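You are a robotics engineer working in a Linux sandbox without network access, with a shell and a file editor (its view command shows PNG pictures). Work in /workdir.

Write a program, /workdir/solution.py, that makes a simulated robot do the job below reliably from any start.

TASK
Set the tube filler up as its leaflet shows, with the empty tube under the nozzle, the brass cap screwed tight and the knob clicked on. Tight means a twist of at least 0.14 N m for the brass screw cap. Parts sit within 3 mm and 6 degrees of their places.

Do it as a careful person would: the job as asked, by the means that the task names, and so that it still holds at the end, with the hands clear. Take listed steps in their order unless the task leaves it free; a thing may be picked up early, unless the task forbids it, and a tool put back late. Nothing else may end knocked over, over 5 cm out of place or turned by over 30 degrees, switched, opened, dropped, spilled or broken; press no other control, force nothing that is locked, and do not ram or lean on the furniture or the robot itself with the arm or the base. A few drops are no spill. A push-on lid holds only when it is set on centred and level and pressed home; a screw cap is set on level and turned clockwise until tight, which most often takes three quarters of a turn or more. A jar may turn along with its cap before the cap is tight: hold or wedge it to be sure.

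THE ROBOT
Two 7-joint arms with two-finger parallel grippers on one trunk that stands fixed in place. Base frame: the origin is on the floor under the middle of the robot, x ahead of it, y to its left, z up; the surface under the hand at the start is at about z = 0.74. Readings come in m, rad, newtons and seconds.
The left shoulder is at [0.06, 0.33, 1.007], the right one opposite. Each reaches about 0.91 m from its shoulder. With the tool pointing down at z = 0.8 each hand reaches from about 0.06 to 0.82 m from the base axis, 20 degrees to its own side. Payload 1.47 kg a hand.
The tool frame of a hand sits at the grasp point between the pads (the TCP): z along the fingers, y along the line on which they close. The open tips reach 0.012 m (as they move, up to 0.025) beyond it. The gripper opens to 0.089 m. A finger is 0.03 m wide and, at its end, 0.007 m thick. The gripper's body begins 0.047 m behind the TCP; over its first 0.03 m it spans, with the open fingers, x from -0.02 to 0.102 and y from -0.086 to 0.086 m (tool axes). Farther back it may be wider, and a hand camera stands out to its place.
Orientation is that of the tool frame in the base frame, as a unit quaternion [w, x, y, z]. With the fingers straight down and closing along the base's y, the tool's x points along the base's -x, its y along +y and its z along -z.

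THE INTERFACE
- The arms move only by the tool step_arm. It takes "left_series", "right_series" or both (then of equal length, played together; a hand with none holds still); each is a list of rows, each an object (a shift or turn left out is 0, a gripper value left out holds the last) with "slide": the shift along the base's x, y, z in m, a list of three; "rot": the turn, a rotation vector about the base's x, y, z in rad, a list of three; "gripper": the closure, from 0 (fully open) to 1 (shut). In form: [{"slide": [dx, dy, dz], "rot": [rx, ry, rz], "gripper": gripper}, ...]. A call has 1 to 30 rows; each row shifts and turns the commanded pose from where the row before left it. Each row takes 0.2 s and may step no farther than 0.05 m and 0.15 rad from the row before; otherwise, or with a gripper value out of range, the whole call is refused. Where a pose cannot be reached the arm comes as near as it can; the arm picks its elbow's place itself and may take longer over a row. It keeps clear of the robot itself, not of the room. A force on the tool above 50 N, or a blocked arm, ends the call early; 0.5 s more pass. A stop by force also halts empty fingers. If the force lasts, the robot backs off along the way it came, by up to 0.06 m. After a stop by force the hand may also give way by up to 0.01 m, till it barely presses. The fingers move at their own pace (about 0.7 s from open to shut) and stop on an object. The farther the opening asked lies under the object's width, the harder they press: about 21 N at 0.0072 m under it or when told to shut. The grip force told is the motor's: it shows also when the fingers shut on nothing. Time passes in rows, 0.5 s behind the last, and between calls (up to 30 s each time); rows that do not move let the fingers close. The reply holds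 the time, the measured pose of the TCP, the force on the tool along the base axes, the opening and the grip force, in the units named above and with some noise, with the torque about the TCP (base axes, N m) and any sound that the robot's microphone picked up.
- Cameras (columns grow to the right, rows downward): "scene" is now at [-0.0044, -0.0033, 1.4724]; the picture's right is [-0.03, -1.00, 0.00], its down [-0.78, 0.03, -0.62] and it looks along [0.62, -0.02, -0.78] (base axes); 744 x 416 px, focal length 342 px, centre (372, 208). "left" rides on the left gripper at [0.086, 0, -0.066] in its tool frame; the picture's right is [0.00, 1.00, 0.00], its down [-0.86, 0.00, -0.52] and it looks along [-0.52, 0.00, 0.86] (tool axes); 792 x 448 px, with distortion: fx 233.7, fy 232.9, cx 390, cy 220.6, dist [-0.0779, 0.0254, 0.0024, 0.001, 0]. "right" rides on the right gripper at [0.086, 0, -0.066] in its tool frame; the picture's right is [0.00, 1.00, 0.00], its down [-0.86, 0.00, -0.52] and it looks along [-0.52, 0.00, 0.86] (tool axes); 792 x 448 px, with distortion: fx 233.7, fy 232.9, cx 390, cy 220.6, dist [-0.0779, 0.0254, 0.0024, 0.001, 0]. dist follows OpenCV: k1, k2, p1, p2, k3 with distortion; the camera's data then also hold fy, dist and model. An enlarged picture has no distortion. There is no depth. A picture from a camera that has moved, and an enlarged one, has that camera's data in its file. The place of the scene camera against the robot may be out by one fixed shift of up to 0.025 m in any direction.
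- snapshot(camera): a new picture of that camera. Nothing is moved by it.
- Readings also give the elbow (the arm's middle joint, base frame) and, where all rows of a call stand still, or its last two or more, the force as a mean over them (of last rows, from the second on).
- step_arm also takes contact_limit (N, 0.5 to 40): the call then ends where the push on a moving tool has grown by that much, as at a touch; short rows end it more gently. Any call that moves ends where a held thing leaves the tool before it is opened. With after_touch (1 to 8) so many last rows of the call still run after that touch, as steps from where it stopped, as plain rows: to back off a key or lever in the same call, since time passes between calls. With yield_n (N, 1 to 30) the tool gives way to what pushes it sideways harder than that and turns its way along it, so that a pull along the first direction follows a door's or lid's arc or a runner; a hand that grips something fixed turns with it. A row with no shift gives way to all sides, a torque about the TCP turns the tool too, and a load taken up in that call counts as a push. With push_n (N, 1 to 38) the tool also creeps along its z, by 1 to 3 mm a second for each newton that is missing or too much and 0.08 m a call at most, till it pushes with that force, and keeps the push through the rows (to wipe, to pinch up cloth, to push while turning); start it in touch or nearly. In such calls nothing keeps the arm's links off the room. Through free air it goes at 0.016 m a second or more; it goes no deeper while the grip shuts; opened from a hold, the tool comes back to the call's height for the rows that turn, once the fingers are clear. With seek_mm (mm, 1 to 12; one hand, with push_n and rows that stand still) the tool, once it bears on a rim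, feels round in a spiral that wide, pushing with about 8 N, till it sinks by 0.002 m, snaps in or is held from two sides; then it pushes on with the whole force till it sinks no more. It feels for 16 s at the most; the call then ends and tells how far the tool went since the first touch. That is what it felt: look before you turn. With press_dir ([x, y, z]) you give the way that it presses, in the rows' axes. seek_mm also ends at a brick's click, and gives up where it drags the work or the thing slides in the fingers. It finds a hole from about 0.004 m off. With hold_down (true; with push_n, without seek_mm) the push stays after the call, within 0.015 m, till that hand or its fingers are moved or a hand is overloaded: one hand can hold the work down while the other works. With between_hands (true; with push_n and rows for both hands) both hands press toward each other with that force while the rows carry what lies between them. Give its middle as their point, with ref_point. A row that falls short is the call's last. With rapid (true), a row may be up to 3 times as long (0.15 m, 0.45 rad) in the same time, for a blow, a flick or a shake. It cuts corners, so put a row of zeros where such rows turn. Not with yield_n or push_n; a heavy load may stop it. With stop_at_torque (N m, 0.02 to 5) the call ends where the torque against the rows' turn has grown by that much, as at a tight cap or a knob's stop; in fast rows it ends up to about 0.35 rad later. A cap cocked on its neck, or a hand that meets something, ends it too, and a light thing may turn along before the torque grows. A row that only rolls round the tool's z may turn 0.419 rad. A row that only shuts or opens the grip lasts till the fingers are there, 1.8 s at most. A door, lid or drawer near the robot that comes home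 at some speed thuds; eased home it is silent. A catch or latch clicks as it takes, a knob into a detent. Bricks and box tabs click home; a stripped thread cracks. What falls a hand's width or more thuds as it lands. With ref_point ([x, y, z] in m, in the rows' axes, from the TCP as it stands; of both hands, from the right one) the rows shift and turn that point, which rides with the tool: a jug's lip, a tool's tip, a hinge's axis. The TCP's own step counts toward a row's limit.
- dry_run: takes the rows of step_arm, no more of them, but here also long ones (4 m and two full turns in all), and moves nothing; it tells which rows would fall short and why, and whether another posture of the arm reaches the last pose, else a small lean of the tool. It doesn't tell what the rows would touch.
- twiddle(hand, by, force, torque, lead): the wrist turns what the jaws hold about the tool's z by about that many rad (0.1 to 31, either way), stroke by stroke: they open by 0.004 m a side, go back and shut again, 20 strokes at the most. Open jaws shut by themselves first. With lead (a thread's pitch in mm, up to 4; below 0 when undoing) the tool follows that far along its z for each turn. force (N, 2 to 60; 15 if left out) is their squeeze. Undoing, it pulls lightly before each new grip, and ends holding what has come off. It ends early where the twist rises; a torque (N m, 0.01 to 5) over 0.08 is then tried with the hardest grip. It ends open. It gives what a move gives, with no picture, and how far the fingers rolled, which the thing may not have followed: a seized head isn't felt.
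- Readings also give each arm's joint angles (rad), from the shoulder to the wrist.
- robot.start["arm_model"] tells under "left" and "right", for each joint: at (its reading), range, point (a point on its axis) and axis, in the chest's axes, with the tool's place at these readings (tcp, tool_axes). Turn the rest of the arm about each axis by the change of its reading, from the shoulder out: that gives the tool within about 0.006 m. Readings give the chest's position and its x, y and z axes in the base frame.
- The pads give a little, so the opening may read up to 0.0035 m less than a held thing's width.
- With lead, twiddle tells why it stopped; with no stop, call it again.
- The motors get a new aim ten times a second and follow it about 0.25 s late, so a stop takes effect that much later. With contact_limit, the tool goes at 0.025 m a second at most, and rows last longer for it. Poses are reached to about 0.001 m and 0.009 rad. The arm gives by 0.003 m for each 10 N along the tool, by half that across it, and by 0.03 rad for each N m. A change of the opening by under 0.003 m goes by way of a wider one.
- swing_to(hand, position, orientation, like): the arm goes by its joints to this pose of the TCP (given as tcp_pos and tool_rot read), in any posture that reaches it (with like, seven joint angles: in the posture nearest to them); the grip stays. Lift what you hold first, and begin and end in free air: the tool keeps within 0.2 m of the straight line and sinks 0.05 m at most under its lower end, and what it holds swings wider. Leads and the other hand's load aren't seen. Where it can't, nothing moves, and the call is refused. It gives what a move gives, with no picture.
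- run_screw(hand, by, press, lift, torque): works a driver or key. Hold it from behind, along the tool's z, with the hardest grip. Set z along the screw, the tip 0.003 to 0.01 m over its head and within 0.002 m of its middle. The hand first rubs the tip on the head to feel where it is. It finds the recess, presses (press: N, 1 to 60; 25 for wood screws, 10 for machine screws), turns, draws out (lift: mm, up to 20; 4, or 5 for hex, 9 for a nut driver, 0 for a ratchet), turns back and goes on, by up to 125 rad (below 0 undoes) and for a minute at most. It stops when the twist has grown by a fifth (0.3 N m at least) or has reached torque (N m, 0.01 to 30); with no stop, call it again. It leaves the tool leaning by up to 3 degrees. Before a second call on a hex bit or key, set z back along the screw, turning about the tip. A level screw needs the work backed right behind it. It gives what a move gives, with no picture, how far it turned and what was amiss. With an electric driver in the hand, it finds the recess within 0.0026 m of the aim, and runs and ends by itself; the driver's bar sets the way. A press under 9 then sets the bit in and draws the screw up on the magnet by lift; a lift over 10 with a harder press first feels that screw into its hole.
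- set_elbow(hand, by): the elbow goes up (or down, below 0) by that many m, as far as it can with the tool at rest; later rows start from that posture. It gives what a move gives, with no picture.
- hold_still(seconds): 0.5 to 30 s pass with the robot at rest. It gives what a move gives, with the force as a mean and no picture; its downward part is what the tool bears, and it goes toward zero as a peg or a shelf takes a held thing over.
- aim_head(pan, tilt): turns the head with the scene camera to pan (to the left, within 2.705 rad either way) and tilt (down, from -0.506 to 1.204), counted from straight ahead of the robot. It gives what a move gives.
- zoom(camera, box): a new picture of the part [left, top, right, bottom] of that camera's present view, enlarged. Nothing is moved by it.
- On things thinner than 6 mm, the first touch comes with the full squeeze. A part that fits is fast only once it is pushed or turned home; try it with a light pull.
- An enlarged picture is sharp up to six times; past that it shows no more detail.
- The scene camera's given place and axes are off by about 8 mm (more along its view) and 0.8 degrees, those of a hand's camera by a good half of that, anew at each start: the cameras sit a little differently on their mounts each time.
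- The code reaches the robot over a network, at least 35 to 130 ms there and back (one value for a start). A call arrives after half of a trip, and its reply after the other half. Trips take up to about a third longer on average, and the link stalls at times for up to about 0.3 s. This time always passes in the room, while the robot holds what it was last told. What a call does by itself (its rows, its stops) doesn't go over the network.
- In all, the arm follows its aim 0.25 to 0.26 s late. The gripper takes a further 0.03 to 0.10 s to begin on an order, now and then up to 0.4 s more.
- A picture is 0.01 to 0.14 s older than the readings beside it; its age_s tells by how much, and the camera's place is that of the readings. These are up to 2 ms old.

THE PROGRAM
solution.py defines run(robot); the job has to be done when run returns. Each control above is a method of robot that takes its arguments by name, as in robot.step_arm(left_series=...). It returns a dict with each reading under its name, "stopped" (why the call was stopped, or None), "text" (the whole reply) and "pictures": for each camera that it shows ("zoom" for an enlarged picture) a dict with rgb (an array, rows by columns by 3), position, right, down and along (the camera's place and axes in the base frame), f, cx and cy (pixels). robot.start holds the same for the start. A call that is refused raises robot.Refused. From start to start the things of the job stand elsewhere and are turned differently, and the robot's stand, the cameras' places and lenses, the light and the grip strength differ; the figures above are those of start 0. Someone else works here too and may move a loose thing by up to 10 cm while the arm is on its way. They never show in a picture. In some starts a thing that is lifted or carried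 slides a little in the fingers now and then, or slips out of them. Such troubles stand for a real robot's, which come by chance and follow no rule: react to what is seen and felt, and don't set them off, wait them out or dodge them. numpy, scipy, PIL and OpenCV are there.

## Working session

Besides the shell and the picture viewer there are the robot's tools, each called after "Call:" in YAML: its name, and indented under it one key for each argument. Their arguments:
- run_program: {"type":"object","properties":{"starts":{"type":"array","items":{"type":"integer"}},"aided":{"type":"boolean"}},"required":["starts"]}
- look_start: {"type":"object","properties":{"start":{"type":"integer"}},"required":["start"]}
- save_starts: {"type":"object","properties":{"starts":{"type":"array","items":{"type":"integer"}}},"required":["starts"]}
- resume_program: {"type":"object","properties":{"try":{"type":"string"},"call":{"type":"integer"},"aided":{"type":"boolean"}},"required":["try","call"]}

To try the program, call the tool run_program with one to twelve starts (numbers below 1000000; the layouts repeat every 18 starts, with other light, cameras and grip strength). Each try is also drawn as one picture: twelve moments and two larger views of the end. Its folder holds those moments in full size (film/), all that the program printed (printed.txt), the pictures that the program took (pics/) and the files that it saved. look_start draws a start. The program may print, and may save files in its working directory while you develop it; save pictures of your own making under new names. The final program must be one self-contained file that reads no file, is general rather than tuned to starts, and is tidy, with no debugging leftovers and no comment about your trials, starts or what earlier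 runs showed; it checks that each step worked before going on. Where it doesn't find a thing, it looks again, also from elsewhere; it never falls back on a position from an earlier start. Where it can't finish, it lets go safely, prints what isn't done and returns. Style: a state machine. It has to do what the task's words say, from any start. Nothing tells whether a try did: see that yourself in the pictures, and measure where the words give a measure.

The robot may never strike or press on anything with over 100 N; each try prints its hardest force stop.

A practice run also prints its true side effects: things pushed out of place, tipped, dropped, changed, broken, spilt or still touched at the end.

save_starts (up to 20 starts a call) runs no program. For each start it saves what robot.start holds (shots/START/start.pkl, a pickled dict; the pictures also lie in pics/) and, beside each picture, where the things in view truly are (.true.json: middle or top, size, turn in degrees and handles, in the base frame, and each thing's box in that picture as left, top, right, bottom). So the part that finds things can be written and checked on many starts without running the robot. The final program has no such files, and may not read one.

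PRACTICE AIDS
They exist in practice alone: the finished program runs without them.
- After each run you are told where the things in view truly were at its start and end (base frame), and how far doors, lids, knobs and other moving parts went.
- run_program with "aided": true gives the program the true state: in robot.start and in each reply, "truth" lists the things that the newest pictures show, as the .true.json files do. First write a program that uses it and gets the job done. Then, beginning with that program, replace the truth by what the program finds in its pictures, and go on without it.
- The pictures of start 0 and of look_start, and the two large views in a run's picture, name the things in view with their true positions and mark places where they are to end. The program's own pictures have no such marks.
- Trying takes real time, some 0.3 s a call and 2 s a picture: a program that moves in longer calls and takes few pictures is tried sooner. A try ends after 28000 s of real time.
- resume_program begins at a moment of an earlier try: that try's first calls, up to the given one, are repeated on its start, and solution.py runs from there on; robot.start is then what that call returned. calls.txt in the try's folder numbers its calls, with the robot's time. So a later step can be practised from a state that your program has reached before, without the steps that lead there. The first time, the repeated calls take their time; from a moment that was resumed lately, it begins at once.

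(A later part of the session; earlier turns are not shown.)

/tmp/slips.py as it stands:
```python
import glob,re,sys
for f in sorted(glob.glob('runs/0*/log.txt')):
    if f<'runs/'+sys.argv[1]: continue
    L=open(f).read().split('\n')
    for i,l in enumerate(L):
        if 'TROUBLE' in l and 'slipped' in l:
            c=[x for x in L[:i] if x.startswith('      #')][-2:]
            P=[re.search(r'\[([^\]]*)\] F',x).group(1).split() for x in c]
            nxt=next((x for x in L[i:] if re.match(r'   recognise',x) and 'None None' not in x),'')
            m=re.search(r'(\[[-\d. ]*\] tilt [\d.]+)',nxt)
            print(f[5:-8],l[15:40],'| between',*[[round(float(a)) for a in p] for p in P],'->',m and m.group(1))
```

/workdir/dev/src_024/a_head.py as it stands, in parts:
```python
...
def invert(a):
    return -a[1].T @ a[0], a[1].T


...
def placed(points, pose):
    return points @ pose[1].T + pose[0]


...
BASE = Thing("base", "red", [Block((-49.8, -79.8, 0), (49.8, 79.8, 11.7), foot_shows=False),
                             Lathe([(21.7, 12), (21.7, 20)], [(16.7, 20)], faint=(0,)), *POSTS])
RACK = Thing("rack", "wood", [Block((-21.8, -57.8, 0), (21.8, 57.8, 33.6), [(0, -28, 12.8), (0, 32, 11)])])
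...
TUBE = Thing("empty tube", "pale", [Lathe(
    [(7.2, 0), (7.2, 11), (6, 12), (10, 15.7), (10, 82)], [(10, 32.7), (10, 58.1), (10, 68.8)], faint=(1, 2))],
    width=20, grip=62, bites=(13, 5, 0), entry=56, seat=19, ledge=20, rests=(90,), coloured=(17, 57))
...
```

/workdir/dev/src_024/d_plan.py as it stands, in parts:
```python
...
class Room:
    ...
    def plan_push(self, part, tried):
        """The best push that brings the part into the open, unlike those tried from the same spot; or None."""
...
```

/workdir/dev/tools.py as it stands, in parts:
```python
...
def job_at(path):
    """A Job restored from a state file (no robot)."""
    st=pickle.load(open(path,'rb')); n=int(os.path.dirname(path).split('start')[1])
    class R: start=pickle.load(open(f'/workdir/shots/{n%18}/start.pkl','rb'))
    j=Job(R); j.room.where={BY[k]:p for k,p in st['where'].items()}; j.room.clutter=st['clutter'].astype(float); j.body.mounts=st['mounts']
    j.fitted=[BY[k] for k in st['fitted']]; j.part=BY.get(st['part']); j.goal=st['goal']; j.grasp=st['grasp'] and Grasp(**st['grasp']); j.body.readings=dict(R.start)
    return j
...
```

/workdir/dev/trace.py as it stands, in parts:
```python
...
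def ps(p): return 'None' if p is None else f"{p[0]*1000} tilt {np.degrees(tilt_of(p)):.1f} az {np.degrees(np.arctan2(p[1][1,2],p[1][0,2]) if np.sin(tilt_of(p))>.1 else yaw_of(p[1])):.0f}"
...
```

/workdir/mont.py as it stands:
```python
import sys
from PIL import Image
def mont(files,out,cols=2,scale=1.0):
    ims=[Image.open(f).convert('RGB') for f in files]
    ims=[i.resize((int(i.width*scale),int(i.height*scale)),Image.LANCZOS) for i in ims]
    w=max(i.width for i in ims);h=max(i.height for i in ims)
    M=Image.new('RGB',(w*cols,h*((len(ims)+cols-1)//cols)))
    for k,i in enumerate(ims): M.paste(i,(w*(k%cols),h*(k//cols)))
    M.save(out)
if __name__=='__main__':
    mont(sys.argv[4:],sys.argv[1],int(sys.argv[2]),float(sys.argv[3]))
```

```bash
cd /workdir; grep -v "^      #" runs/025_start33/log.txt | grep -v "^== \(choose\|recover\|survey\|plan_grasp\)" | sed -n '6,125p' | cut -c1-215
```

```text
   locate v007 {'rack': [488.0, 168.0, 740.0, 0.81], 'socket': [669.0, -134.0, 740.0, 0.87], 'tube': [488.0, 200.0, 744.0, 0.31], 'yoke': [582.0, 176.0, 752.0, 0.82], 'nozzle': [432.0, 39.0, 740.0, 0.81], 'barrel': 
== examine tube socket #36 t=99.9 cpu=41
   confirm v009 0.91 [ 670.51 -135.83  740.  ] tilt 0.0 az 0 believed [ 668.68 -134.03  740.  ] tilt 0.0 az 0
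== take tube socket #41 t=121.3 cpu=42
   reached tube socket right kind () lean 0.00 yaw 2.09 merit 14.4 [ 670.5  -136.29  740.  ] tilt 0.0 az 0 0.88 held [ 0.   0.  42.7]
   DROP tube socket [ 654.28 -113.13  778.69] tilt 0.6 az 1 2
== look_for tube socket #54 t=148.0 cpu=43
   changes [array([ 617., -100.,    0.])]
   matches v012 [('[628.41 -86.35 756.  ] tilt 90.0 az -74', 0.66), ('[628.36 -86.41 756.  ] tilt 90.0 az -74', 0.66), ('[623.19 -87.83 756.  ] tilt 90.0 az -62', 0.57), ('[ 639.6 -127.1  756. ] tilt 90.0 az 106', 0
== study tube socket #55 t=148.0 cpu=44
   recognise ['v013', 'v014'] [0.79, 0.86] [ 641.06 -128.53  756.  ] tilt 90.0 az 106 believed [628.41 -86.35 756.  ] tilt 90.0 az -74
== take tube socket #64 t=171.3 cpu=50
   reached tube socket right kind ('right', np.float64(1.02), np.float64(0.006), 0, 0) lean 0.55 yaw -1.28 merit 7.3 [ 641.26 -128.76  756.  ] tilt 90.0 az 107 0.66 held [-24.72   0.    33.86]
== carry tube socket #76 t=200.9 cpu=50
   sight v016 0.62 held [-23.5   -0.04  34.05] slid [0.81 0.07 0.12] pose [535.29   1.12 777.14] tilt 0.5 az -16 stack [0.02 0.36 0.  ]
== insert tube socket #81 t=210.9 cpu=51
   lower True height 0.3 [ 0.3  -0.24]
== release tube socket #83 t=215.0 cpu=51
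   placed v017 True 0.57 [ 0.59  0.12 -0.16] tilt 0.2
== accept tube socket #87 t=219.6 cpu=51
== examine empty tube #92 t=233.2 cpu=52
   confirm v019 0.6 [488.61 201.54 744.  ] tilt 0.0 az -0 believed [487.71 200.5  744.  ] tilt 0.0 az -0
== take empty tube #97 t=244.5 cpu=53
   reached empty tube left kind () lean 0.00 yaw -2.09 merit 15.0 [488.32 200.98 744.  ] tilt 0.0 az -0 0.65 held [ 0.    0.   73.92]
   DROP empty tube [533.95   8.71 875.21] tilt 1.9 az -28 10
   locate v021 {'knob': None}
== look_for empty tube #111 t=277.1 cpu=54
   changes [array([606.,   4.,   0.]), array([ 724., -563.,    0.]), array([552., -32.,   0.])]
   matches v022 [('[574.9    3.55 752.  ] tilt 0.0 az 0', 0.65), ('[585.82   4.16 740.  ] tilt 0.0 az 0', 0.65), ('[585.84   4.26 740.  ] tilt 0.0 az 0', 0.65), ('[561.84   3.01 740.  ] tilt 0.0 az 0', 0.54)]
== study empty tube #112 t=277.1 cpu=59
   recognise ['v023', 'v024'] None None believed [574.9    3.55 752.  ] tilt 0.0 az 0
== look_for empty tube #127 t=309.3 cpu=106
== study empty tube #127 t=309.3 cpu=106
   recognise ['v025', 'v026'] None None believed [605.5    3.92 740.  ] tilt 0.0 az 0
== look_for empty tube #138 t=363.2 cpu=157
== study empty tube #138 t=363.2 cpu=157
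   recognise ['v027', 'v028'] None None believed [ 723.53 -563.46  740.  ] tilt 0.0 az 0
== look_for empty tube #149 t=418.5 cpu=184
== study empty tube #149 t=418.5 cpu=184
   recognise ['v029', 'v030'] None None believed [552.37 -32.46 740.  ] tilt 0.0 az 0
== look_for empty tube #158 t=464.6 cpu=236
   matches v031 []
   matches v032 [('[534.04   0.15 759.  ] tilt 0.0 az 180', 0.03)]
== study empty tube #172 t=536.3 cpu=260
   recognise ['v033', 'v034'] None None believed [534.04   0.15 759.  ] tilt 0.0 az 180
== look_for empty tube #182 t=567.0 cpu=333
   matches v035 []
   matches v036 []
   matches v037 []
   matches v038 []
   matches v039 []
   matches v040 []
   matches v041 []
   matches v042 []
   matches v043 []
   matches v044 []
   matches v045 [('[ 403.77 -323.41  750.  ] tilt 90.0 az -35', 0.52)]
== study empty tube #256 t=870.7 cpu=424
   recognise ['v046', 'v047'] None None believed [ 403.77 -323.41  750.  ] tilt 90.0 az -35
== look_for empty tube #265 t=896.2 cpu=464
   matches v048 []
   matches v049 []
   matches v050 []
   matches v051 []
   matches v052 []
   matches v053 []
!! TROUBLE the empty tube is nowhere to be seen
   locate v054 {'knob': [603.0, -7.0, 740.0, 0.79]}
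== look_for empty tube #314 t=1101.3 cpu=498
   changes [array([423.,  -6.,   0.])]
   matches v055 [('[472.25  16.49 750.  ] tilt 90.0 az -147', 0.44), ('[462.61  29.74 750.  ] tilt 90.0 az -136', 0.35), ('[550.92 -71.06 762.  ] tilt 90.0 az 12', 0.29), ('[476.86   4.56 750.  ] tilt 90.0 az -163',
== study empty tube #315 t=1101.3 cpu=500
   recognise ['v056', 'v057'] [0.55, 0.54] [467.85  22.74 750.  ] tilt 90.0 az -143 believed [472.25  16.49 750.  ] tilt 90.0 az -147
== take empty tube #325 t=1125.5 cpu=545
   reached empty tube left kind ('left', np.float64(-0.97), np.float64(0.0), 0, 0) lean 0.60 yaw -2.49 merit -0.3 [468.41  22.75 750.  ] tilt 90.0 az -142 0.54 held [51.17  0.   59.93]
== carry empty tube #339 t=1189.7 cpu=545
   sight v059 0.49 held [50.66 -0.33 60.45] slid [-0.13 -0.08  0.11] pose [533.7    1.34 811.59] tilt 0.2 az -1 stack [ 0.19  0.73 -0.  ]
== insert empty tube #345 t=1202.0 cpu=547
   sight v060 0.42 held [50.43 -0.2  60.45] slid [-0.36  0.06  0.11] pose [534.53  -0.5  797.18] tilt 0.1 az -1 stack [ 0.43  0.38 -0.  ]
   lower False height 38.2 [ 0.3  -1.37]
   sight v061 0.43 held [47.89  0.22 58.28] slid [-2.91  0.48 -2.07] pose [532.43   0.38 797.25] tilt 0.3 az -0 stack [ 0.15  0.5  -0.  ]
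   lower False height 38.3 [-1.8 -0.5]
   sight v062 0.42 held [47.46  0.18 58.28] slid [-3.33  0.43 -2.07] pose [536.27   0.33 797.6 ] tilt 0.1 az -1 stack [ 0.15  0.57 -0.  ]
   lower False height 38.6 [ 0.45 -0.54]
   sight v063 0.37 held [46.72  0.16 58.28] slid [-4.07  0.42 -2.07] pose [536.2    1.99 798.06] tilt 0.3 az -1 stack [ 0.37  0.46 -0.  ]
   lower False height 39.1 [ 1.18 -0.27]
   sight v064 0.27 held [46.72  0.16 58.28] slid [-4.07  0.42 -2.07] pose [533.49   2.1  797.91] tilt 0.1 az -1 stack [ 0.29  0.48 -0.  ]
   lower False height 38.9 [ 0.07 -0.16]
   sight v065 0.23 held [46.72  0.16 58.28] slid [-4.07  0.42 -2.07] pose [533.03   0.82 797.8 ] tilt 0.5 az -1 stack [ 0.29  0.3  -0.  ]
   lower False height 38.8 [ 0.41 -0.05]
   sight v066 0.11 held [46.72  0.16 58.28] slid [-4.07  0.42 -2.07] pose [532.99   0.32 797.51] tilt 0.2 az -1 stack [0.15 0.57 0.  ]
   lower False height 38.5 [-0.43  0.83]
   sight v067 0.02 held [46.72  0.16 58.28] slid [-4.07  0.42 -2.07] pose [535.39  -1.   796.7 ] tilt 0.3 az -1 stack [ 0.12  0.51 -0.  ]
   lower False height 37.7 [ 0.37 -0.49]
   sight v068 0.05 held [46.72  0.16 58.28] slid [-4.07  0.42 -2.07] pose [534.69   0.3  811.41] tilt 0.2 az -1 stack [ 0.02  0.55 -0.  ]
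   sight v069 -0.03 held [46.72  0.16 58.28] slid [-4.07  0.42 -2.07] pose [533.89   0.08 796.61] tilt 0.1 az -1 stack [-0.01  0.42  0.  ]
   lower False height 37.6 [-0.16 -0.62]
   sight v070 -0.14 held [46.72  0.16 58.28] slid [-4.07  0.42 -2.07] pose [522.66   4.65 746.26] tilt 1.6 az -1 stack [0.1  0.35 0.  ]
   lower False height -12.7 [-11.39   3.95]
   sight v071 -0.05 held [46.72  0.16 58.28] slid [-4.07  0.42 -2.07] pose [537.81   0.18 752.  ] tilt 0.2 az -1 stack [0.16 0.18 0.  ]
   lower False height -7.0 [ 0.76 -0.52]
   sight v072 -0.03 held [46.72  0.16 58.28] slid [-4.07  0.42 -2.07] pose [534.97   3.48 751.27] tilt 0.2 az -1 stack [-0.09  0.37  0.  ]
   lower False height -7.7 [-0.59  0.18]
   sight v073 -0.05 held [46.72  0.16 58.28] slid [-4.07  0.42 -2.07] pose [532.7    3.15 751.36] tilt 0.5 az -1 stack [0.07 0.35 0.  ]
   lower False height -7.6 [ 0.15 -0.15]
   sight v074 -0.03 held [46.72  0.16 58.28] slid [-4.07  0.42 -2.07] pose [531.39   1.25 751.17] tilt 0.5 az -1 stack [0.09 0.29 0.  ]
   lower False height -7.8 [0.33 0.54]
   sight v075 -0.09 held [46.72  0.16 58.28] slid [-4.07  0.42 -2.07] pose [532.39  -1.95 751.26] tilt 0.3 az -1 stack [0.22 0.23 0.  ]
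   lower False height -7.7 [-0.17 -0.05]
   sight v076 -0.1 held [46.72  0.16 58.28] slid [-4.07  0.42 -2.07] pose [535.89  -2.39 750.66] tilt 0.1 az -1 stack [0.21 0.12 0.  ]
   lower False height -8.3 [ 0.33 -0.49]
   sight v077 0.55 held [51.61  0.21 -0.76] slid [  0.82   0.46 -61.11] pose [484.3   -1.63 840.73] tilt 49.1 az -1 stack [ 0.13  0.53 -0.  ]
!! TROUBLE the empty tube does not go into its place
== put_aside empty tube #431 t=1358.4 cpu=556
!! TROUBLE the left hand was stopped in row 5 (left hand): the force on the tool passed its limit at 50 N (the readings are from after the stop); the commanded pose is now the measured one
   locate v078 {'nozzle': [336.0, 40.0, 740.0, 0.78]}
== study empty tube #441 t=1389.8 cpu=557
   recognise ['v079', 'v080'] [0.55, 0.53] [455.23  12.12 750.  ] tilt 90.0 az -136 believed [467.56  23.95 788.84] tilt 90.5 az -142
== take empty tube #449 t=1410.2 cpu=627
   reached empty tube left kind ('left', np.float64(1.02), np.float64(0.0), 0, 0) lean 0.55 yaw 0.77 merit 4.4 [453.82   9.92 750.  ] tilt 90.0 az -136 0.45 held [-52.86  -0.    57.32]
```

```bash
cd /workdir && grep -v "^      #" runs/025_start34/log.txt | grep -v "^== " | sed -n '12,60p' | cut -c1-215; grep -B1 "TROUBLE something" runs/025_start34/log.txt | cut -c1-200
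```

```text
   confirm v016 0.79 [584.18 228.55 752.  ] tilt 0.0 az 0 believed [584.02 227.84 752.  ] tilt 0.0 az -0
   reached yoke left kind () lean 0.00 yaw 1.58 merit 14.7 [584.02 228.83 752.  ] tilt 0.0 az 0 0.81 held [ 0.    0.   24.72]
   sight v018 0.48 held [-0.83  0.02 25.2 ] slid [-0.14  0.04 -0.  ] pose [580.08 419.21 770.31] tilt 0.2 az 30 stack [0. 0. 0.]
   recognise ['v020', 'v021'] [0.67, 0.76] [519.77 160.52 756.  ] tilt 90.0 az -23 believed [521.   161.27 756.  ] tilt 90.0 az -24
   reached tube socket left kind ('left', np.float64(1.12), np.float64(0.002), 0, 0) lean 0.52 yaw 2.62 merit -2.7 [519.2  160.95 756.  ] tilt 90.0 az -23 0.66 held [-26.11  -0.    35.31]
   sight v023 0.6 held [-25.23  -0.11  36.33] slid [ 0.63 -0.24 -0.86] pose [419.93 379.52 772.24] tilt 0.3 az 105 stack [0. 0. 0.]
   recognise ['v024', 'v025'] [0.55, 0.63] [419.62 380.08 740.  ] tilt 0.0 az 0 believed [419.95 380.26 740.37] tilt 0.3 az 104
   reached tube socket left kind ('left', np.float64(0.0), np.float64(0.011), 0, 0) lean 0.00 yaw -1.57 merit 24.1 [419.69 379.79 740.  ] tilt 0.0 az 0 0.66 held [ 0.   0.  42.7]
   sight v027 0.66 held [ 0.1  -0.25 42.6 ] slid [ 0.04 -0.17  0.  ] pose [533.66  50.8  776.8 ] tilt 0.3 az -45 stack [-0.29 -0.17  0.  ]
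   lower True height -0.2 [-0.22 -0.1 ]
   placed v028 True 0.54 [-0.52 -0.25 -0.05] tilt 0.1
   confirm v030 0.62 [489.25 252.42 744.  ] tilt 0.0 az -0 believed [489.65 252.66 744.  ] tilt 0.0 az -0
   reached empty tube left kind () lean 0.00 yaw 1.57 merit 15.1 [489.1  252.77 744.  ] tilt 0.0 az -0 0.61 held [ 0.    0.   73.92]
   DROP empty tube [486.88 166.21 803.91] tilt 19.9 az 39
   changes [array([528., 179.,   0.])]
   matches v033 [('[522.95 143.42 762.  ] tilt 90.0 az 86', 0.37), ('[527.59 146.45 750.  ] tilt 90.0 az 82', 0.36), ('[511.33 144.41 762.  ] tilt 90.0 az 73', 0.3), ('[483.69 139.72 740.  ] tilt 0.0 az 0', 0.29)]
   recognise ['v034', 'v035'] [0.54, 0.58] [532.38 146.62 750.  ] tilt 90.0 az 86 believed [522.95 143.42 762.  ] tilt 90.0 az 86
   push ('left', array([534.92, 244.67, 770.1 ]), array([533.86, 228.7 , 770.1 ]), array([-0.67, -9.98,  0.  ]), array([ 0.,  0., -1.]), np.float64(8.9))
   recognise ['v036', 'v037'] [0.53, 0.57] [532.63 133.93 750.  ] tilt 90.0 az 87 believed [531.79 137.78 750.  ] tilt 90.0 az 86
   push ('left', array([562.35, 121.95, 780.1 ]), array([553.48, 164.02, 780.1 ]), array([-2.06,  9.79,  0.  ]), array([ 0.,  0., -1.]), np.float64(-0.7))
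!! TROUBLE something is in the way behind the empty tube
   recognise ['v039', 'v040'] [0.56, 0.57] [532.66 133.97 750.  ] tilt 90.0 az 87 believed [532.63 133.93 750.  ] tilt 90.0 az 87
   push ('left', array([569.65, 163.48, 770.1 ]), array([548.75, 170.36, 770.1 ]), array([-9.5 ,  3.13,  0.  ]), array([ 0.,  0., -1.]), np.float64(-5.9))
   recognise ['v041', 'v042'] [0.54, 0.5] [519.26 135.14 750.  ] tilt 90.0 az 86 believed [524.04 136.8  750.  ] tilt 90.0 az 87
   push ('left', array([504.66, 121.35, 780.1 ]), array([524.07, 150.47, 780.1 ]), array([11.09, 16.64,  0.  ]), array([ 0.,  0., -1.]), np.float64(-3.3))
!! TROUBLE something is in the way behind the empty tube
   recognise ['v044', 'v045'] [0.54, 0.52] [518.94 135.33 750.  ] tilt 90.0 az 86 believed [519.26 135.14 750.  ] tilt 90.0 az 86
   push ('left', array([504.32, 121.56, 780.1 ]), array([523.78, 150.65, 780.1 ]), array([11.12, 16.62,  0.  ]), array([ 0.,  0., -1.]), np.float64(-15.8))
!! TROUBLE something is in the way behind the empty tube
   recognise ['v047', 'v048'] [0.53, 0.61] [519.02 135.29 750.  ] tilt 90.0 az 86 believed [518.94 135.33 750.  ] tilt 90.0 az 86
   push ('left', array([504.41, 121.52, 780.1 ]), array([523.85, 150.62, 780.1 ]), array([11.11, 16.63,  0.  ]), array([ 0.,  0., -1.]), np.float64(-27.7))
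!! TROUBLE something is in the way behind the empty tube
   recognise ['v050', 'v051'] [0.54, 0.46] [518.99 135.57 750.  ] tilt 90.0 az 86 believed [519.02 135.29 750.  ] tilt 90.0 az 86
!! TROUBLE there is no way to get at the empty tube
END 948.0 585.10171048 {'brass screw cap': '[645.26 -62.5  740.  ] tilt 0.0 az 0'} {'setbacks': 18}
      #225 562.7 step_arm l n9 {'contact_limit': 4} [561.6 122.1 782.2] F [0.3, 0.5, 0.4] gap 0.0 22.6 q [ 0.6  1.9 -0.5  0.8  0.9] ['stopped in row 9 (left hand): the force on the tool changed by as 
!! TROUBLE something is in the way behind the empty tube
--
      #268 708.5 step_arm l n9 {'contact_limit': 4} [505.2 121.8 801.3] F [-0.7, 0.5, 1.2] gap 0.0 22.9 q [ 0.8  2.1 -0.5  0.7  0.2] ['stopped in row 5 (left hand): the force on the tool changed by as
!! TROUBLE something is in the way behind the empty tube
--
      #289 782.5 step_arm l n10 {'contact_limit': 4} [503.4 121.2 801.3] F [0.8, -0.1, 0.2] gap 0.0001 20.9 q [ 1.   2.1 -0.7  0.8  0.3] ['stopped in row 5 (left hand): the force on the tool changed b
!! TROUBLE something is in the way behind the empty tube
--
      #314 866.2 step_arm l n10 {'contact_limit': 4} [504.5 122.6 801.1] F [-1.3, 1.4, 2.0] gap 0.0 19.3 q [ 1.2  2.1 -0.9  1.   0.5] ['stopped in row 6 (left hand): the force on the tool changed by a
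!! TROUBLE something is in the way behind the empty tube
```

```bash
cd /workdir && python3 mont.py /tmp/m.png 3 0.66 runs/025_start33/v02[1-4]*.jpg runs/025_start33/v03[34]*.jpg runs/025_start33/v05[4679]*.jpg runs/025_start33/v06[26]*.jpg; python3 mont.py /tmp/m2.png 3 0.66 runs/025_start34/v03[2-7]*.jpg runs/025_start34/v04[1-2]*.jpg runs/025_start34/v012*.jpg; sed -n '/#16[0-9] /p;/#17[0-9] /p;/#18[0-2] /p' runs/025_start33/log.txt | cut -c1-180 | head -5
```

```text
      #160 498.8 step_arm r n9  [668.2 -35.5 925.8] F [-0.4, 0.2, 0.5] gap 0.0888 0.1 q [-0.1  1.   0.   1.4  1.2] 
      #161 500.4 step_arm r n1  [669.  -33.7 898.5] F [-0.5, -0.1, 0.5] gap 0.0888 0.1 q [-0.1  1.   0.   1.3  1.2] 
      #164 515.2 step_arm r n7  [ 654.8  -40.5 1018.9] F [-0.2, 0.5, 0.2] gap 0.0888 0.1 q [-0.1  0.8  0.   1.6  1.2] 
      #165 521.9 step_arm r n30  [ 283.3 -519.8 1020.8] F [0.5, 0.6, -0.2] gap 0.0888 0.0 q [-0.4  2.4 -0.3  1.4 -2. ] 
      #166 522.7 step_arm r n1  [ 280.3 -519.9 1019.1] F [-0.2, 0.1, -0.3] gap 0.0888 0.0 q [-0.4  2.5 -0.3  1.4 -2. ] 
```

View /tmp/m.png

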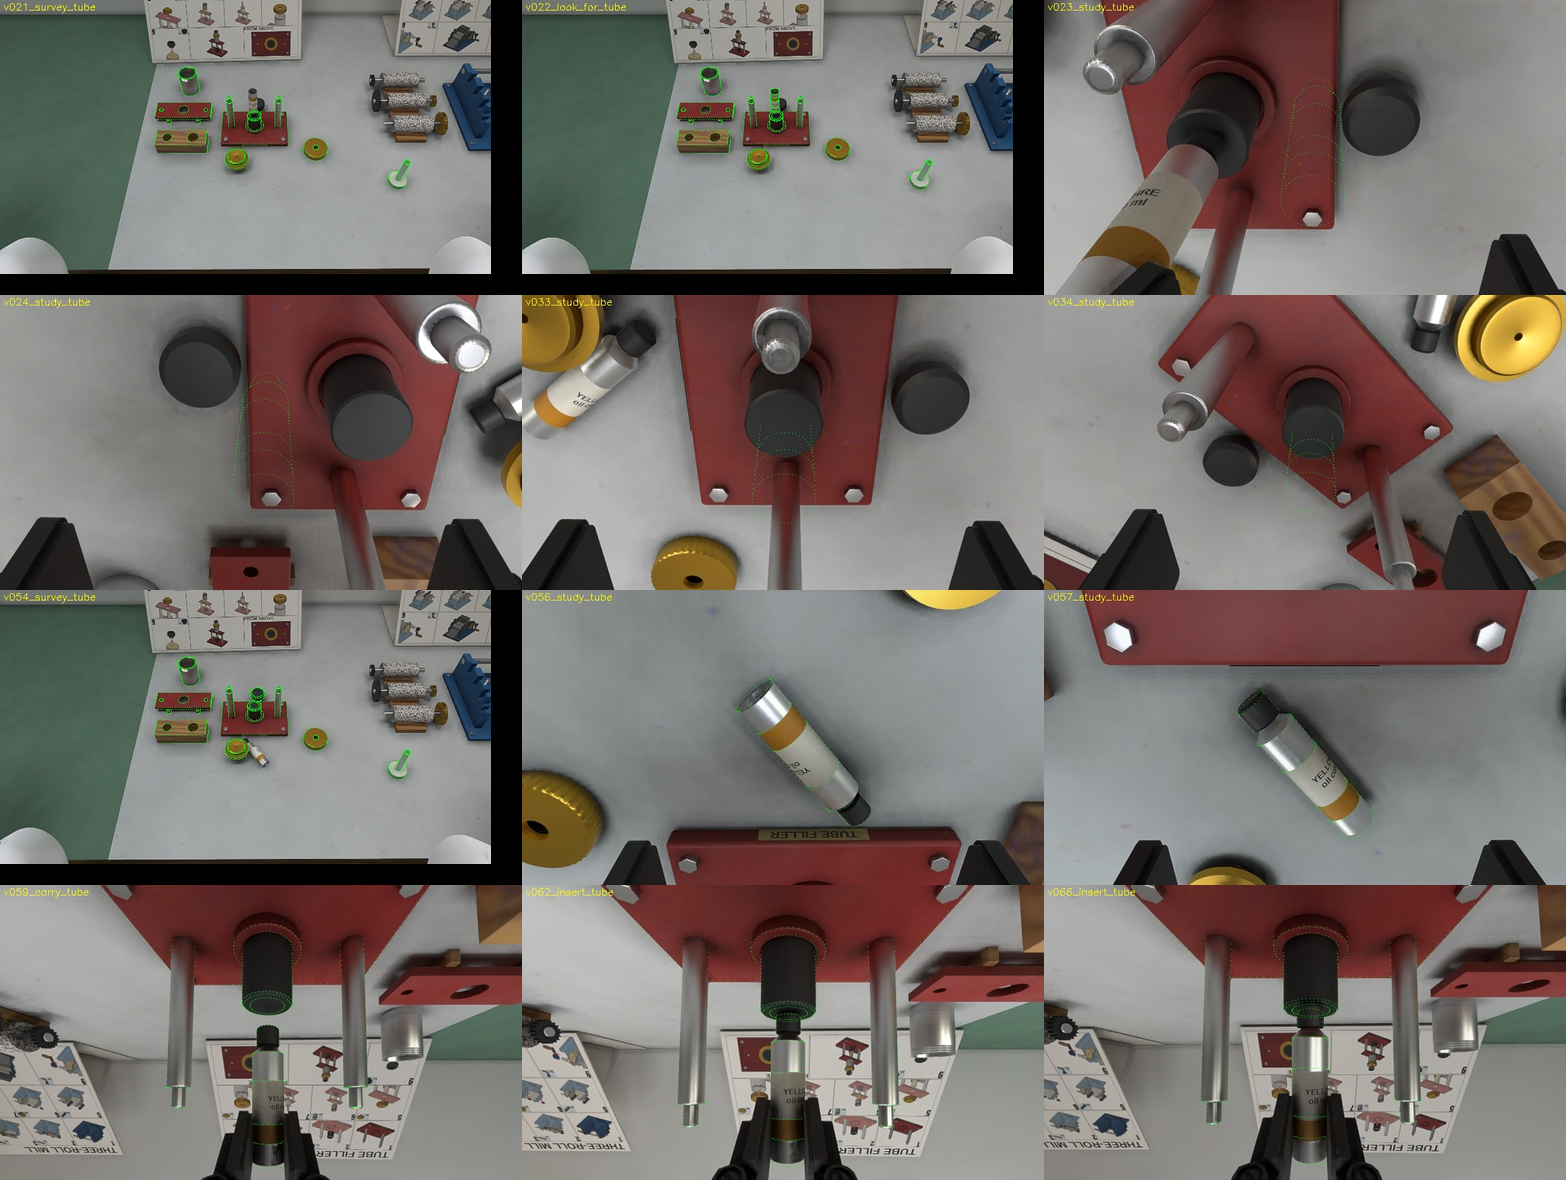

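View /tmp/m2.png

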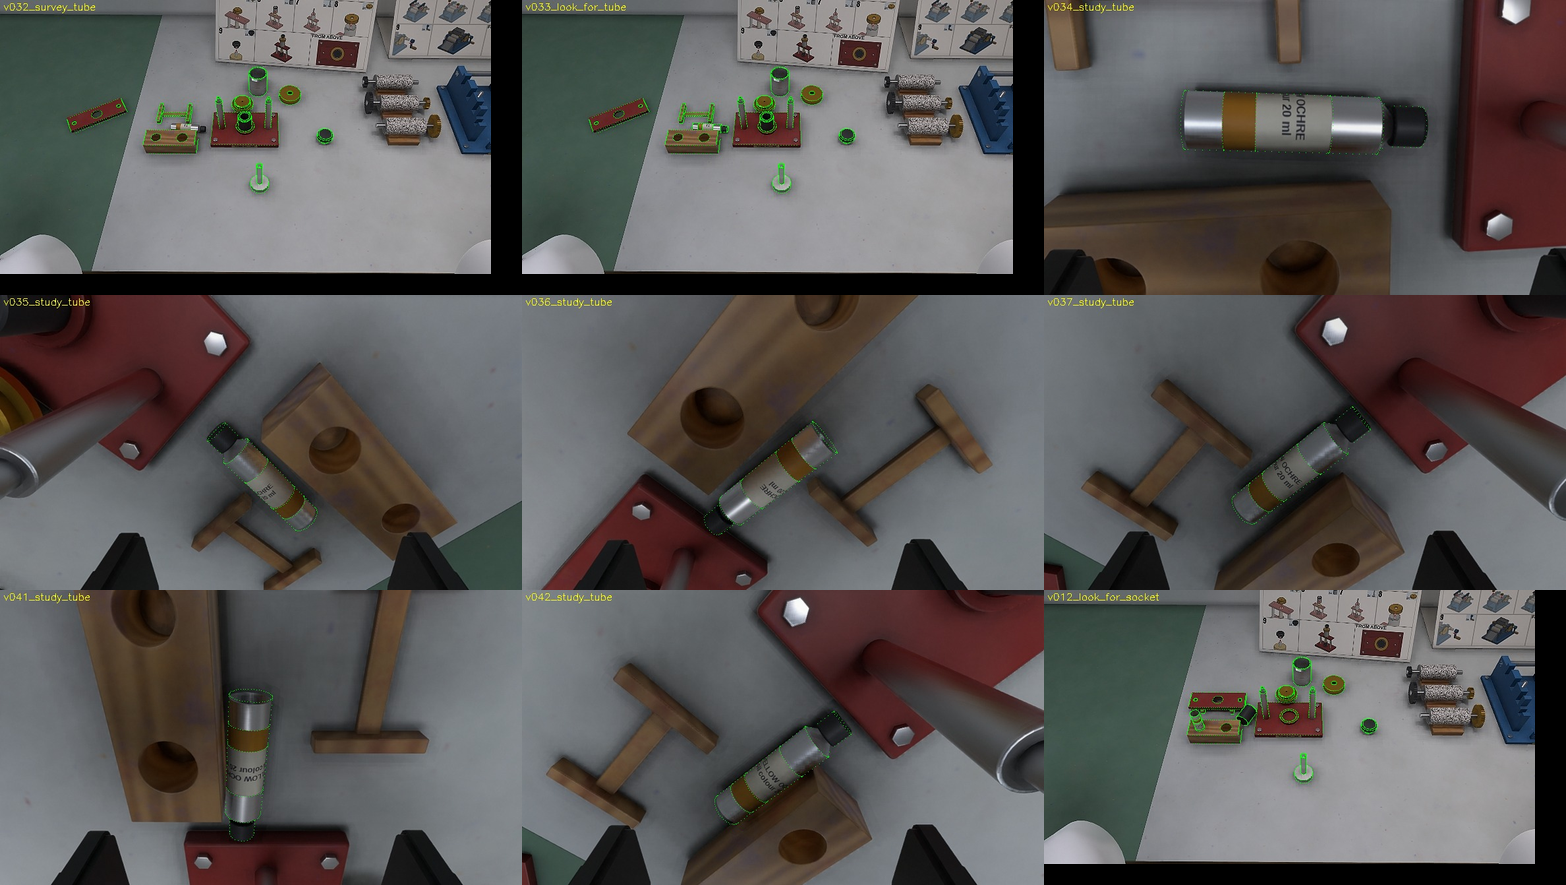

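```bash
cd /workdir && grep -A7 "== put_aside empty tube #431" runs/025_start33/log.txt | cut -c1-170; ls runs/025_start34/state*make_room*; cat > /tmp/pt3.py <<'E'
from dev.tools import *
f=sorted(glob.glob('runs/025_start34/state*make_room*'))[4]; j=job_at(f); r=j.room; print(f,ps(r.where[TUBE]))
p=r.plan_push(TUBE,[]); print(p.first[0],p.first[1].T)
tool=(np.array([.5052,.1218,.8013]),p.first[1]); 
for z in (.108,.120): print('post in tool frame',placed(placed(np.array([[0,.055,z],[0,-.055,z]]),r.where[BASE]),invert(tool))*1000)
print('rack corner',placed(placed(RACK.box.corners,r.where[RACK]),invert(tool))[1::2]*1000)
E
python3 /tmp/pt3.py; for r in 015 016 019; do python3 /tmp/slips.py $r 2>/dev/null | cut -c1-150; done; python3 mont.py /tmp/m.png 3 0.66 runs/025_start33/v01[3-7]*.jpg
```

```text
== put_aside empty tube #431 t=1358.4 cpu=556
      #432 1367.7 step_arm l n30  [518.8  19.4 916. ] F [-0.6, -0.2, 0.8] gap 0.0183 18.6 q [2.  2.3 0.1 0.3 0.3] 
      #433 1370.7 step_arm l n12  [428.5  -7.5 868.2] F [0.1, 0.4, 0.3] gap 0.0183 19.5 q [2.3 2.  0.6 1.1 0.9] 
      #434 1372.3 step_arm l n5  [428.6  -6.8 808.9] F [0.3, -0.3, 0.4] gap 0.0188 0.1 q [2.3 2.  0.7 1.  0.8] ['stops so far: 1, the hardest at 50 N', 'stopped in row 5 
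!! TROUBLE the left hand was stopped in row 5 (left hand): the force on the tool passed its limit at 50 N (the readings are from after the stop); the commanded pose is no
== recover empty tube #434 t=1372.3 cpu=556
      #435 1374.0 step_arm l n20 {'contact_limit': 4} [427.8  -6.8 800.6] F [-1.1, 0.5, -0.1] gap 0.0188 0.1 q [2.3 2.  0.8 1.  0.8] ['stops so far: 1, the hardest at 50 
      #436 1375.0 step_arm l n1  [428.1  -6.1 800.5] F [0.1, -0.3, 0.3] gap 0.0305 0.1 q [2.3 2.  0.8 1.  0.8] ['stops so far: 1, the hardest at 50 N']
runs/025_start34/state_0072_make_room.pkl
runs/025_start34/state_0198_make_room.pkl
runs/025_start34/state_0219_make_room.pkl
runs/025_start34/state_0242_make_room.pkl
runs/025_start34/state_0262_make_room.pkl
runs/025_start34/state_0283_make_room.pkl
runs/025_start34/state_0308_make_room.pkl
runs/025_start34/state_0332_make_room.pkl
runs/025_start34/state_0262_make_room.pkl [519.3 135.1 750. ] tilt 90.0 az 86
[0.505 0.121 0.78 ] [[ 0.832 -0.555  0.   ]
 [-0.555 -0.832  0.   ]
 [ 0.     0.    -1.   ]]
post in tool frame [[ 33.384  -2.18  -46.7  ]
 [ 93.99   89.618 -46.7  ]]
post in tool frame [[ 33.384  -2.18  -58.7  ]
 [ 93.99   89.618 -58.7  ]]
rack corner [[ -54.447  -13.234   27.7  ]
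 [-117.901 -109.862   27.7  ]
 [ -18.002  -37.167   27.7  ]
 [ -81.456 -133.795   27.7  ]]
015_start12 yoke slipped out of the l | between [583, 79, 770] [583, 78, 809] -> [583.64  78.44 752.  ] tilt 0.0
016_start10 piston slipped out of the | between [406, -72, 1053] [496, -69, 1095] -> [436.47  31.1  761.77] tilt 101.3
016_start10 piston slipped out of the | between [435, 111, 877] [414, 86, 852] -> [429.52  64.41 761.77] tilt 101.3
016_start13 palm knob slipped out of  | between [457, -180, 809] [457, -180, 1020] -> None
016_start15 tube socket slipped out o | between [671, -136, 943] [555, -15, 938] -> [ 660.77 -204.36  756.  ] tilt 90.0
016_start15 tube socket slipped out o | between [513, -6, 966] [513, -8, 820] -> [534.67  -3.3  779.35] tilt 101.3
019_start13 brass screw cap slipped o | between [445, -196, 814] [501, -96, 960] -> [ 474.58 -145.63  740.  ] tilt 0.0
019_start18 steel barrel slipped out  | between [695, -90, 830] [605, 15, 944] -> [647.01 -28.22 740.  ] tilt 0.0
019_start21 brass nozzle slipped out  | between [530, 187, 820] [529, 187, 946] -> [474.49  27.67 742.25] tilt 48.5
019_start24 tube socket slipped out o | between [582, -48, 851] [584, -48, 819] -> [576.49 -39.6  768.5 ] tilt 74.3
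019_start26 brass screw cap slipped o | between [432, -3, 764] [432, -3, 788] -> [432.14  -3.25 740.  ] tilt 0.0
024_start28 empty tube slipped out of | between [580, 49, 776] [580, 49, 813] -> [521.26  61.59 750.  ] tilt 90.0
025_start32 brass screw cap slipped o | between [672, -80, 765] [671, -81, 805] -> [669.26 -80.82 740.  ] tilt 0.0
016_start10 piston slipped out of the | between [406, -72, 1053] [496, -69, 1095] -> [436.47  31.1  761.77] tilt 101.3
016_start10 piston slipped out of the | between [435, 111, 877] [414, 86, 852] -> [429.52  64.41 761.77] tilt 101.3
016_start13 palm knob slipped out of  | between [457, -180, 809] [457, -180, 1020] -> None
016_start15 tube socket slipped out o | between [671, -136, 943] [555, -15, 938] -> [ 660.77 -204.36  756.  ] tilt 90.0
016_start15 tube socket slipped out o | between [513, -6, 966] [513, -8, 820] -> [534.67  -3.3  779.35] tilt 101.3
019_start13 brass screw cap slipped o | between [445, -196, 814] [501, -96, 960] -> [ 474.58 -145.63  740.  ] tilt 0.0
019_start18 steel barrel slipped out  | between [695, -90, 830] [605, 15, 944] -> [647.01 -28.22 740.  ] tilt 0.0
019_start21 brass nozzle slipped out  | between [530, 187, 820] [529, 187, 946] -> [474.49  27.67 742.25] tilt 48.5
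019_start24 tube socket slipped out o | between [582, -48, 851] [584, -48, 819] -> [576.49 -39.6  768.5 ] tilt 74.3
019_start26 brass screw cap slipped o | between [432, -3, 764] [432, -3, 788] -> [432.14  -3.25 740.  ] tilt 0.0
024_start28 empty tube slipped out of | between [580, 49, 776] [580, 49, 813] -> [521.26  61.59 750.  ] tilt 90.0
025_start32 brass screw cap slipped o | between [672, -80, 765] [671, -81, 805] -> [669.26 -80.82 740.  ] tilt 0.0
019_start13 brass screw cap slipped o | between [445, -196, 814] [501, -96, 960] -> [ 474.58 -145.63  740.  ] tilt 0.0
019_start18 steel barrel slipped out  | between [695, -90, 830] [605, 15, 944] -> [647.01 -28.22 740.  ] tilt 0.0
019_start21 brass nozzle slipped out  | between [530, 187, 820] [529, 187, 946] -> [474.49  27.67 742.25] tilt 48.5
019_start24 tube socket slipped out o | between [582, -48, 851] [584, -48, 819] -> [576.49 -39.6  768.5 ] tilt 74.3
019_start26 brass screw cap slipped o | between [432, -3, 764] [432, -3, 788] -> [432.14  -3.25 740.  ] tilt 0.0
024_start28 empty tube slipped out of | between [580, 49, 776] [580, 49, 813] -> [521.26  61.59 750.  ] tilt 90.0
025_start32 brass screw cap slipped o | between [672, -80, 765] [671, -81, 805] -> [669.26 -80.82 740.  ] tilt 0.0
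```

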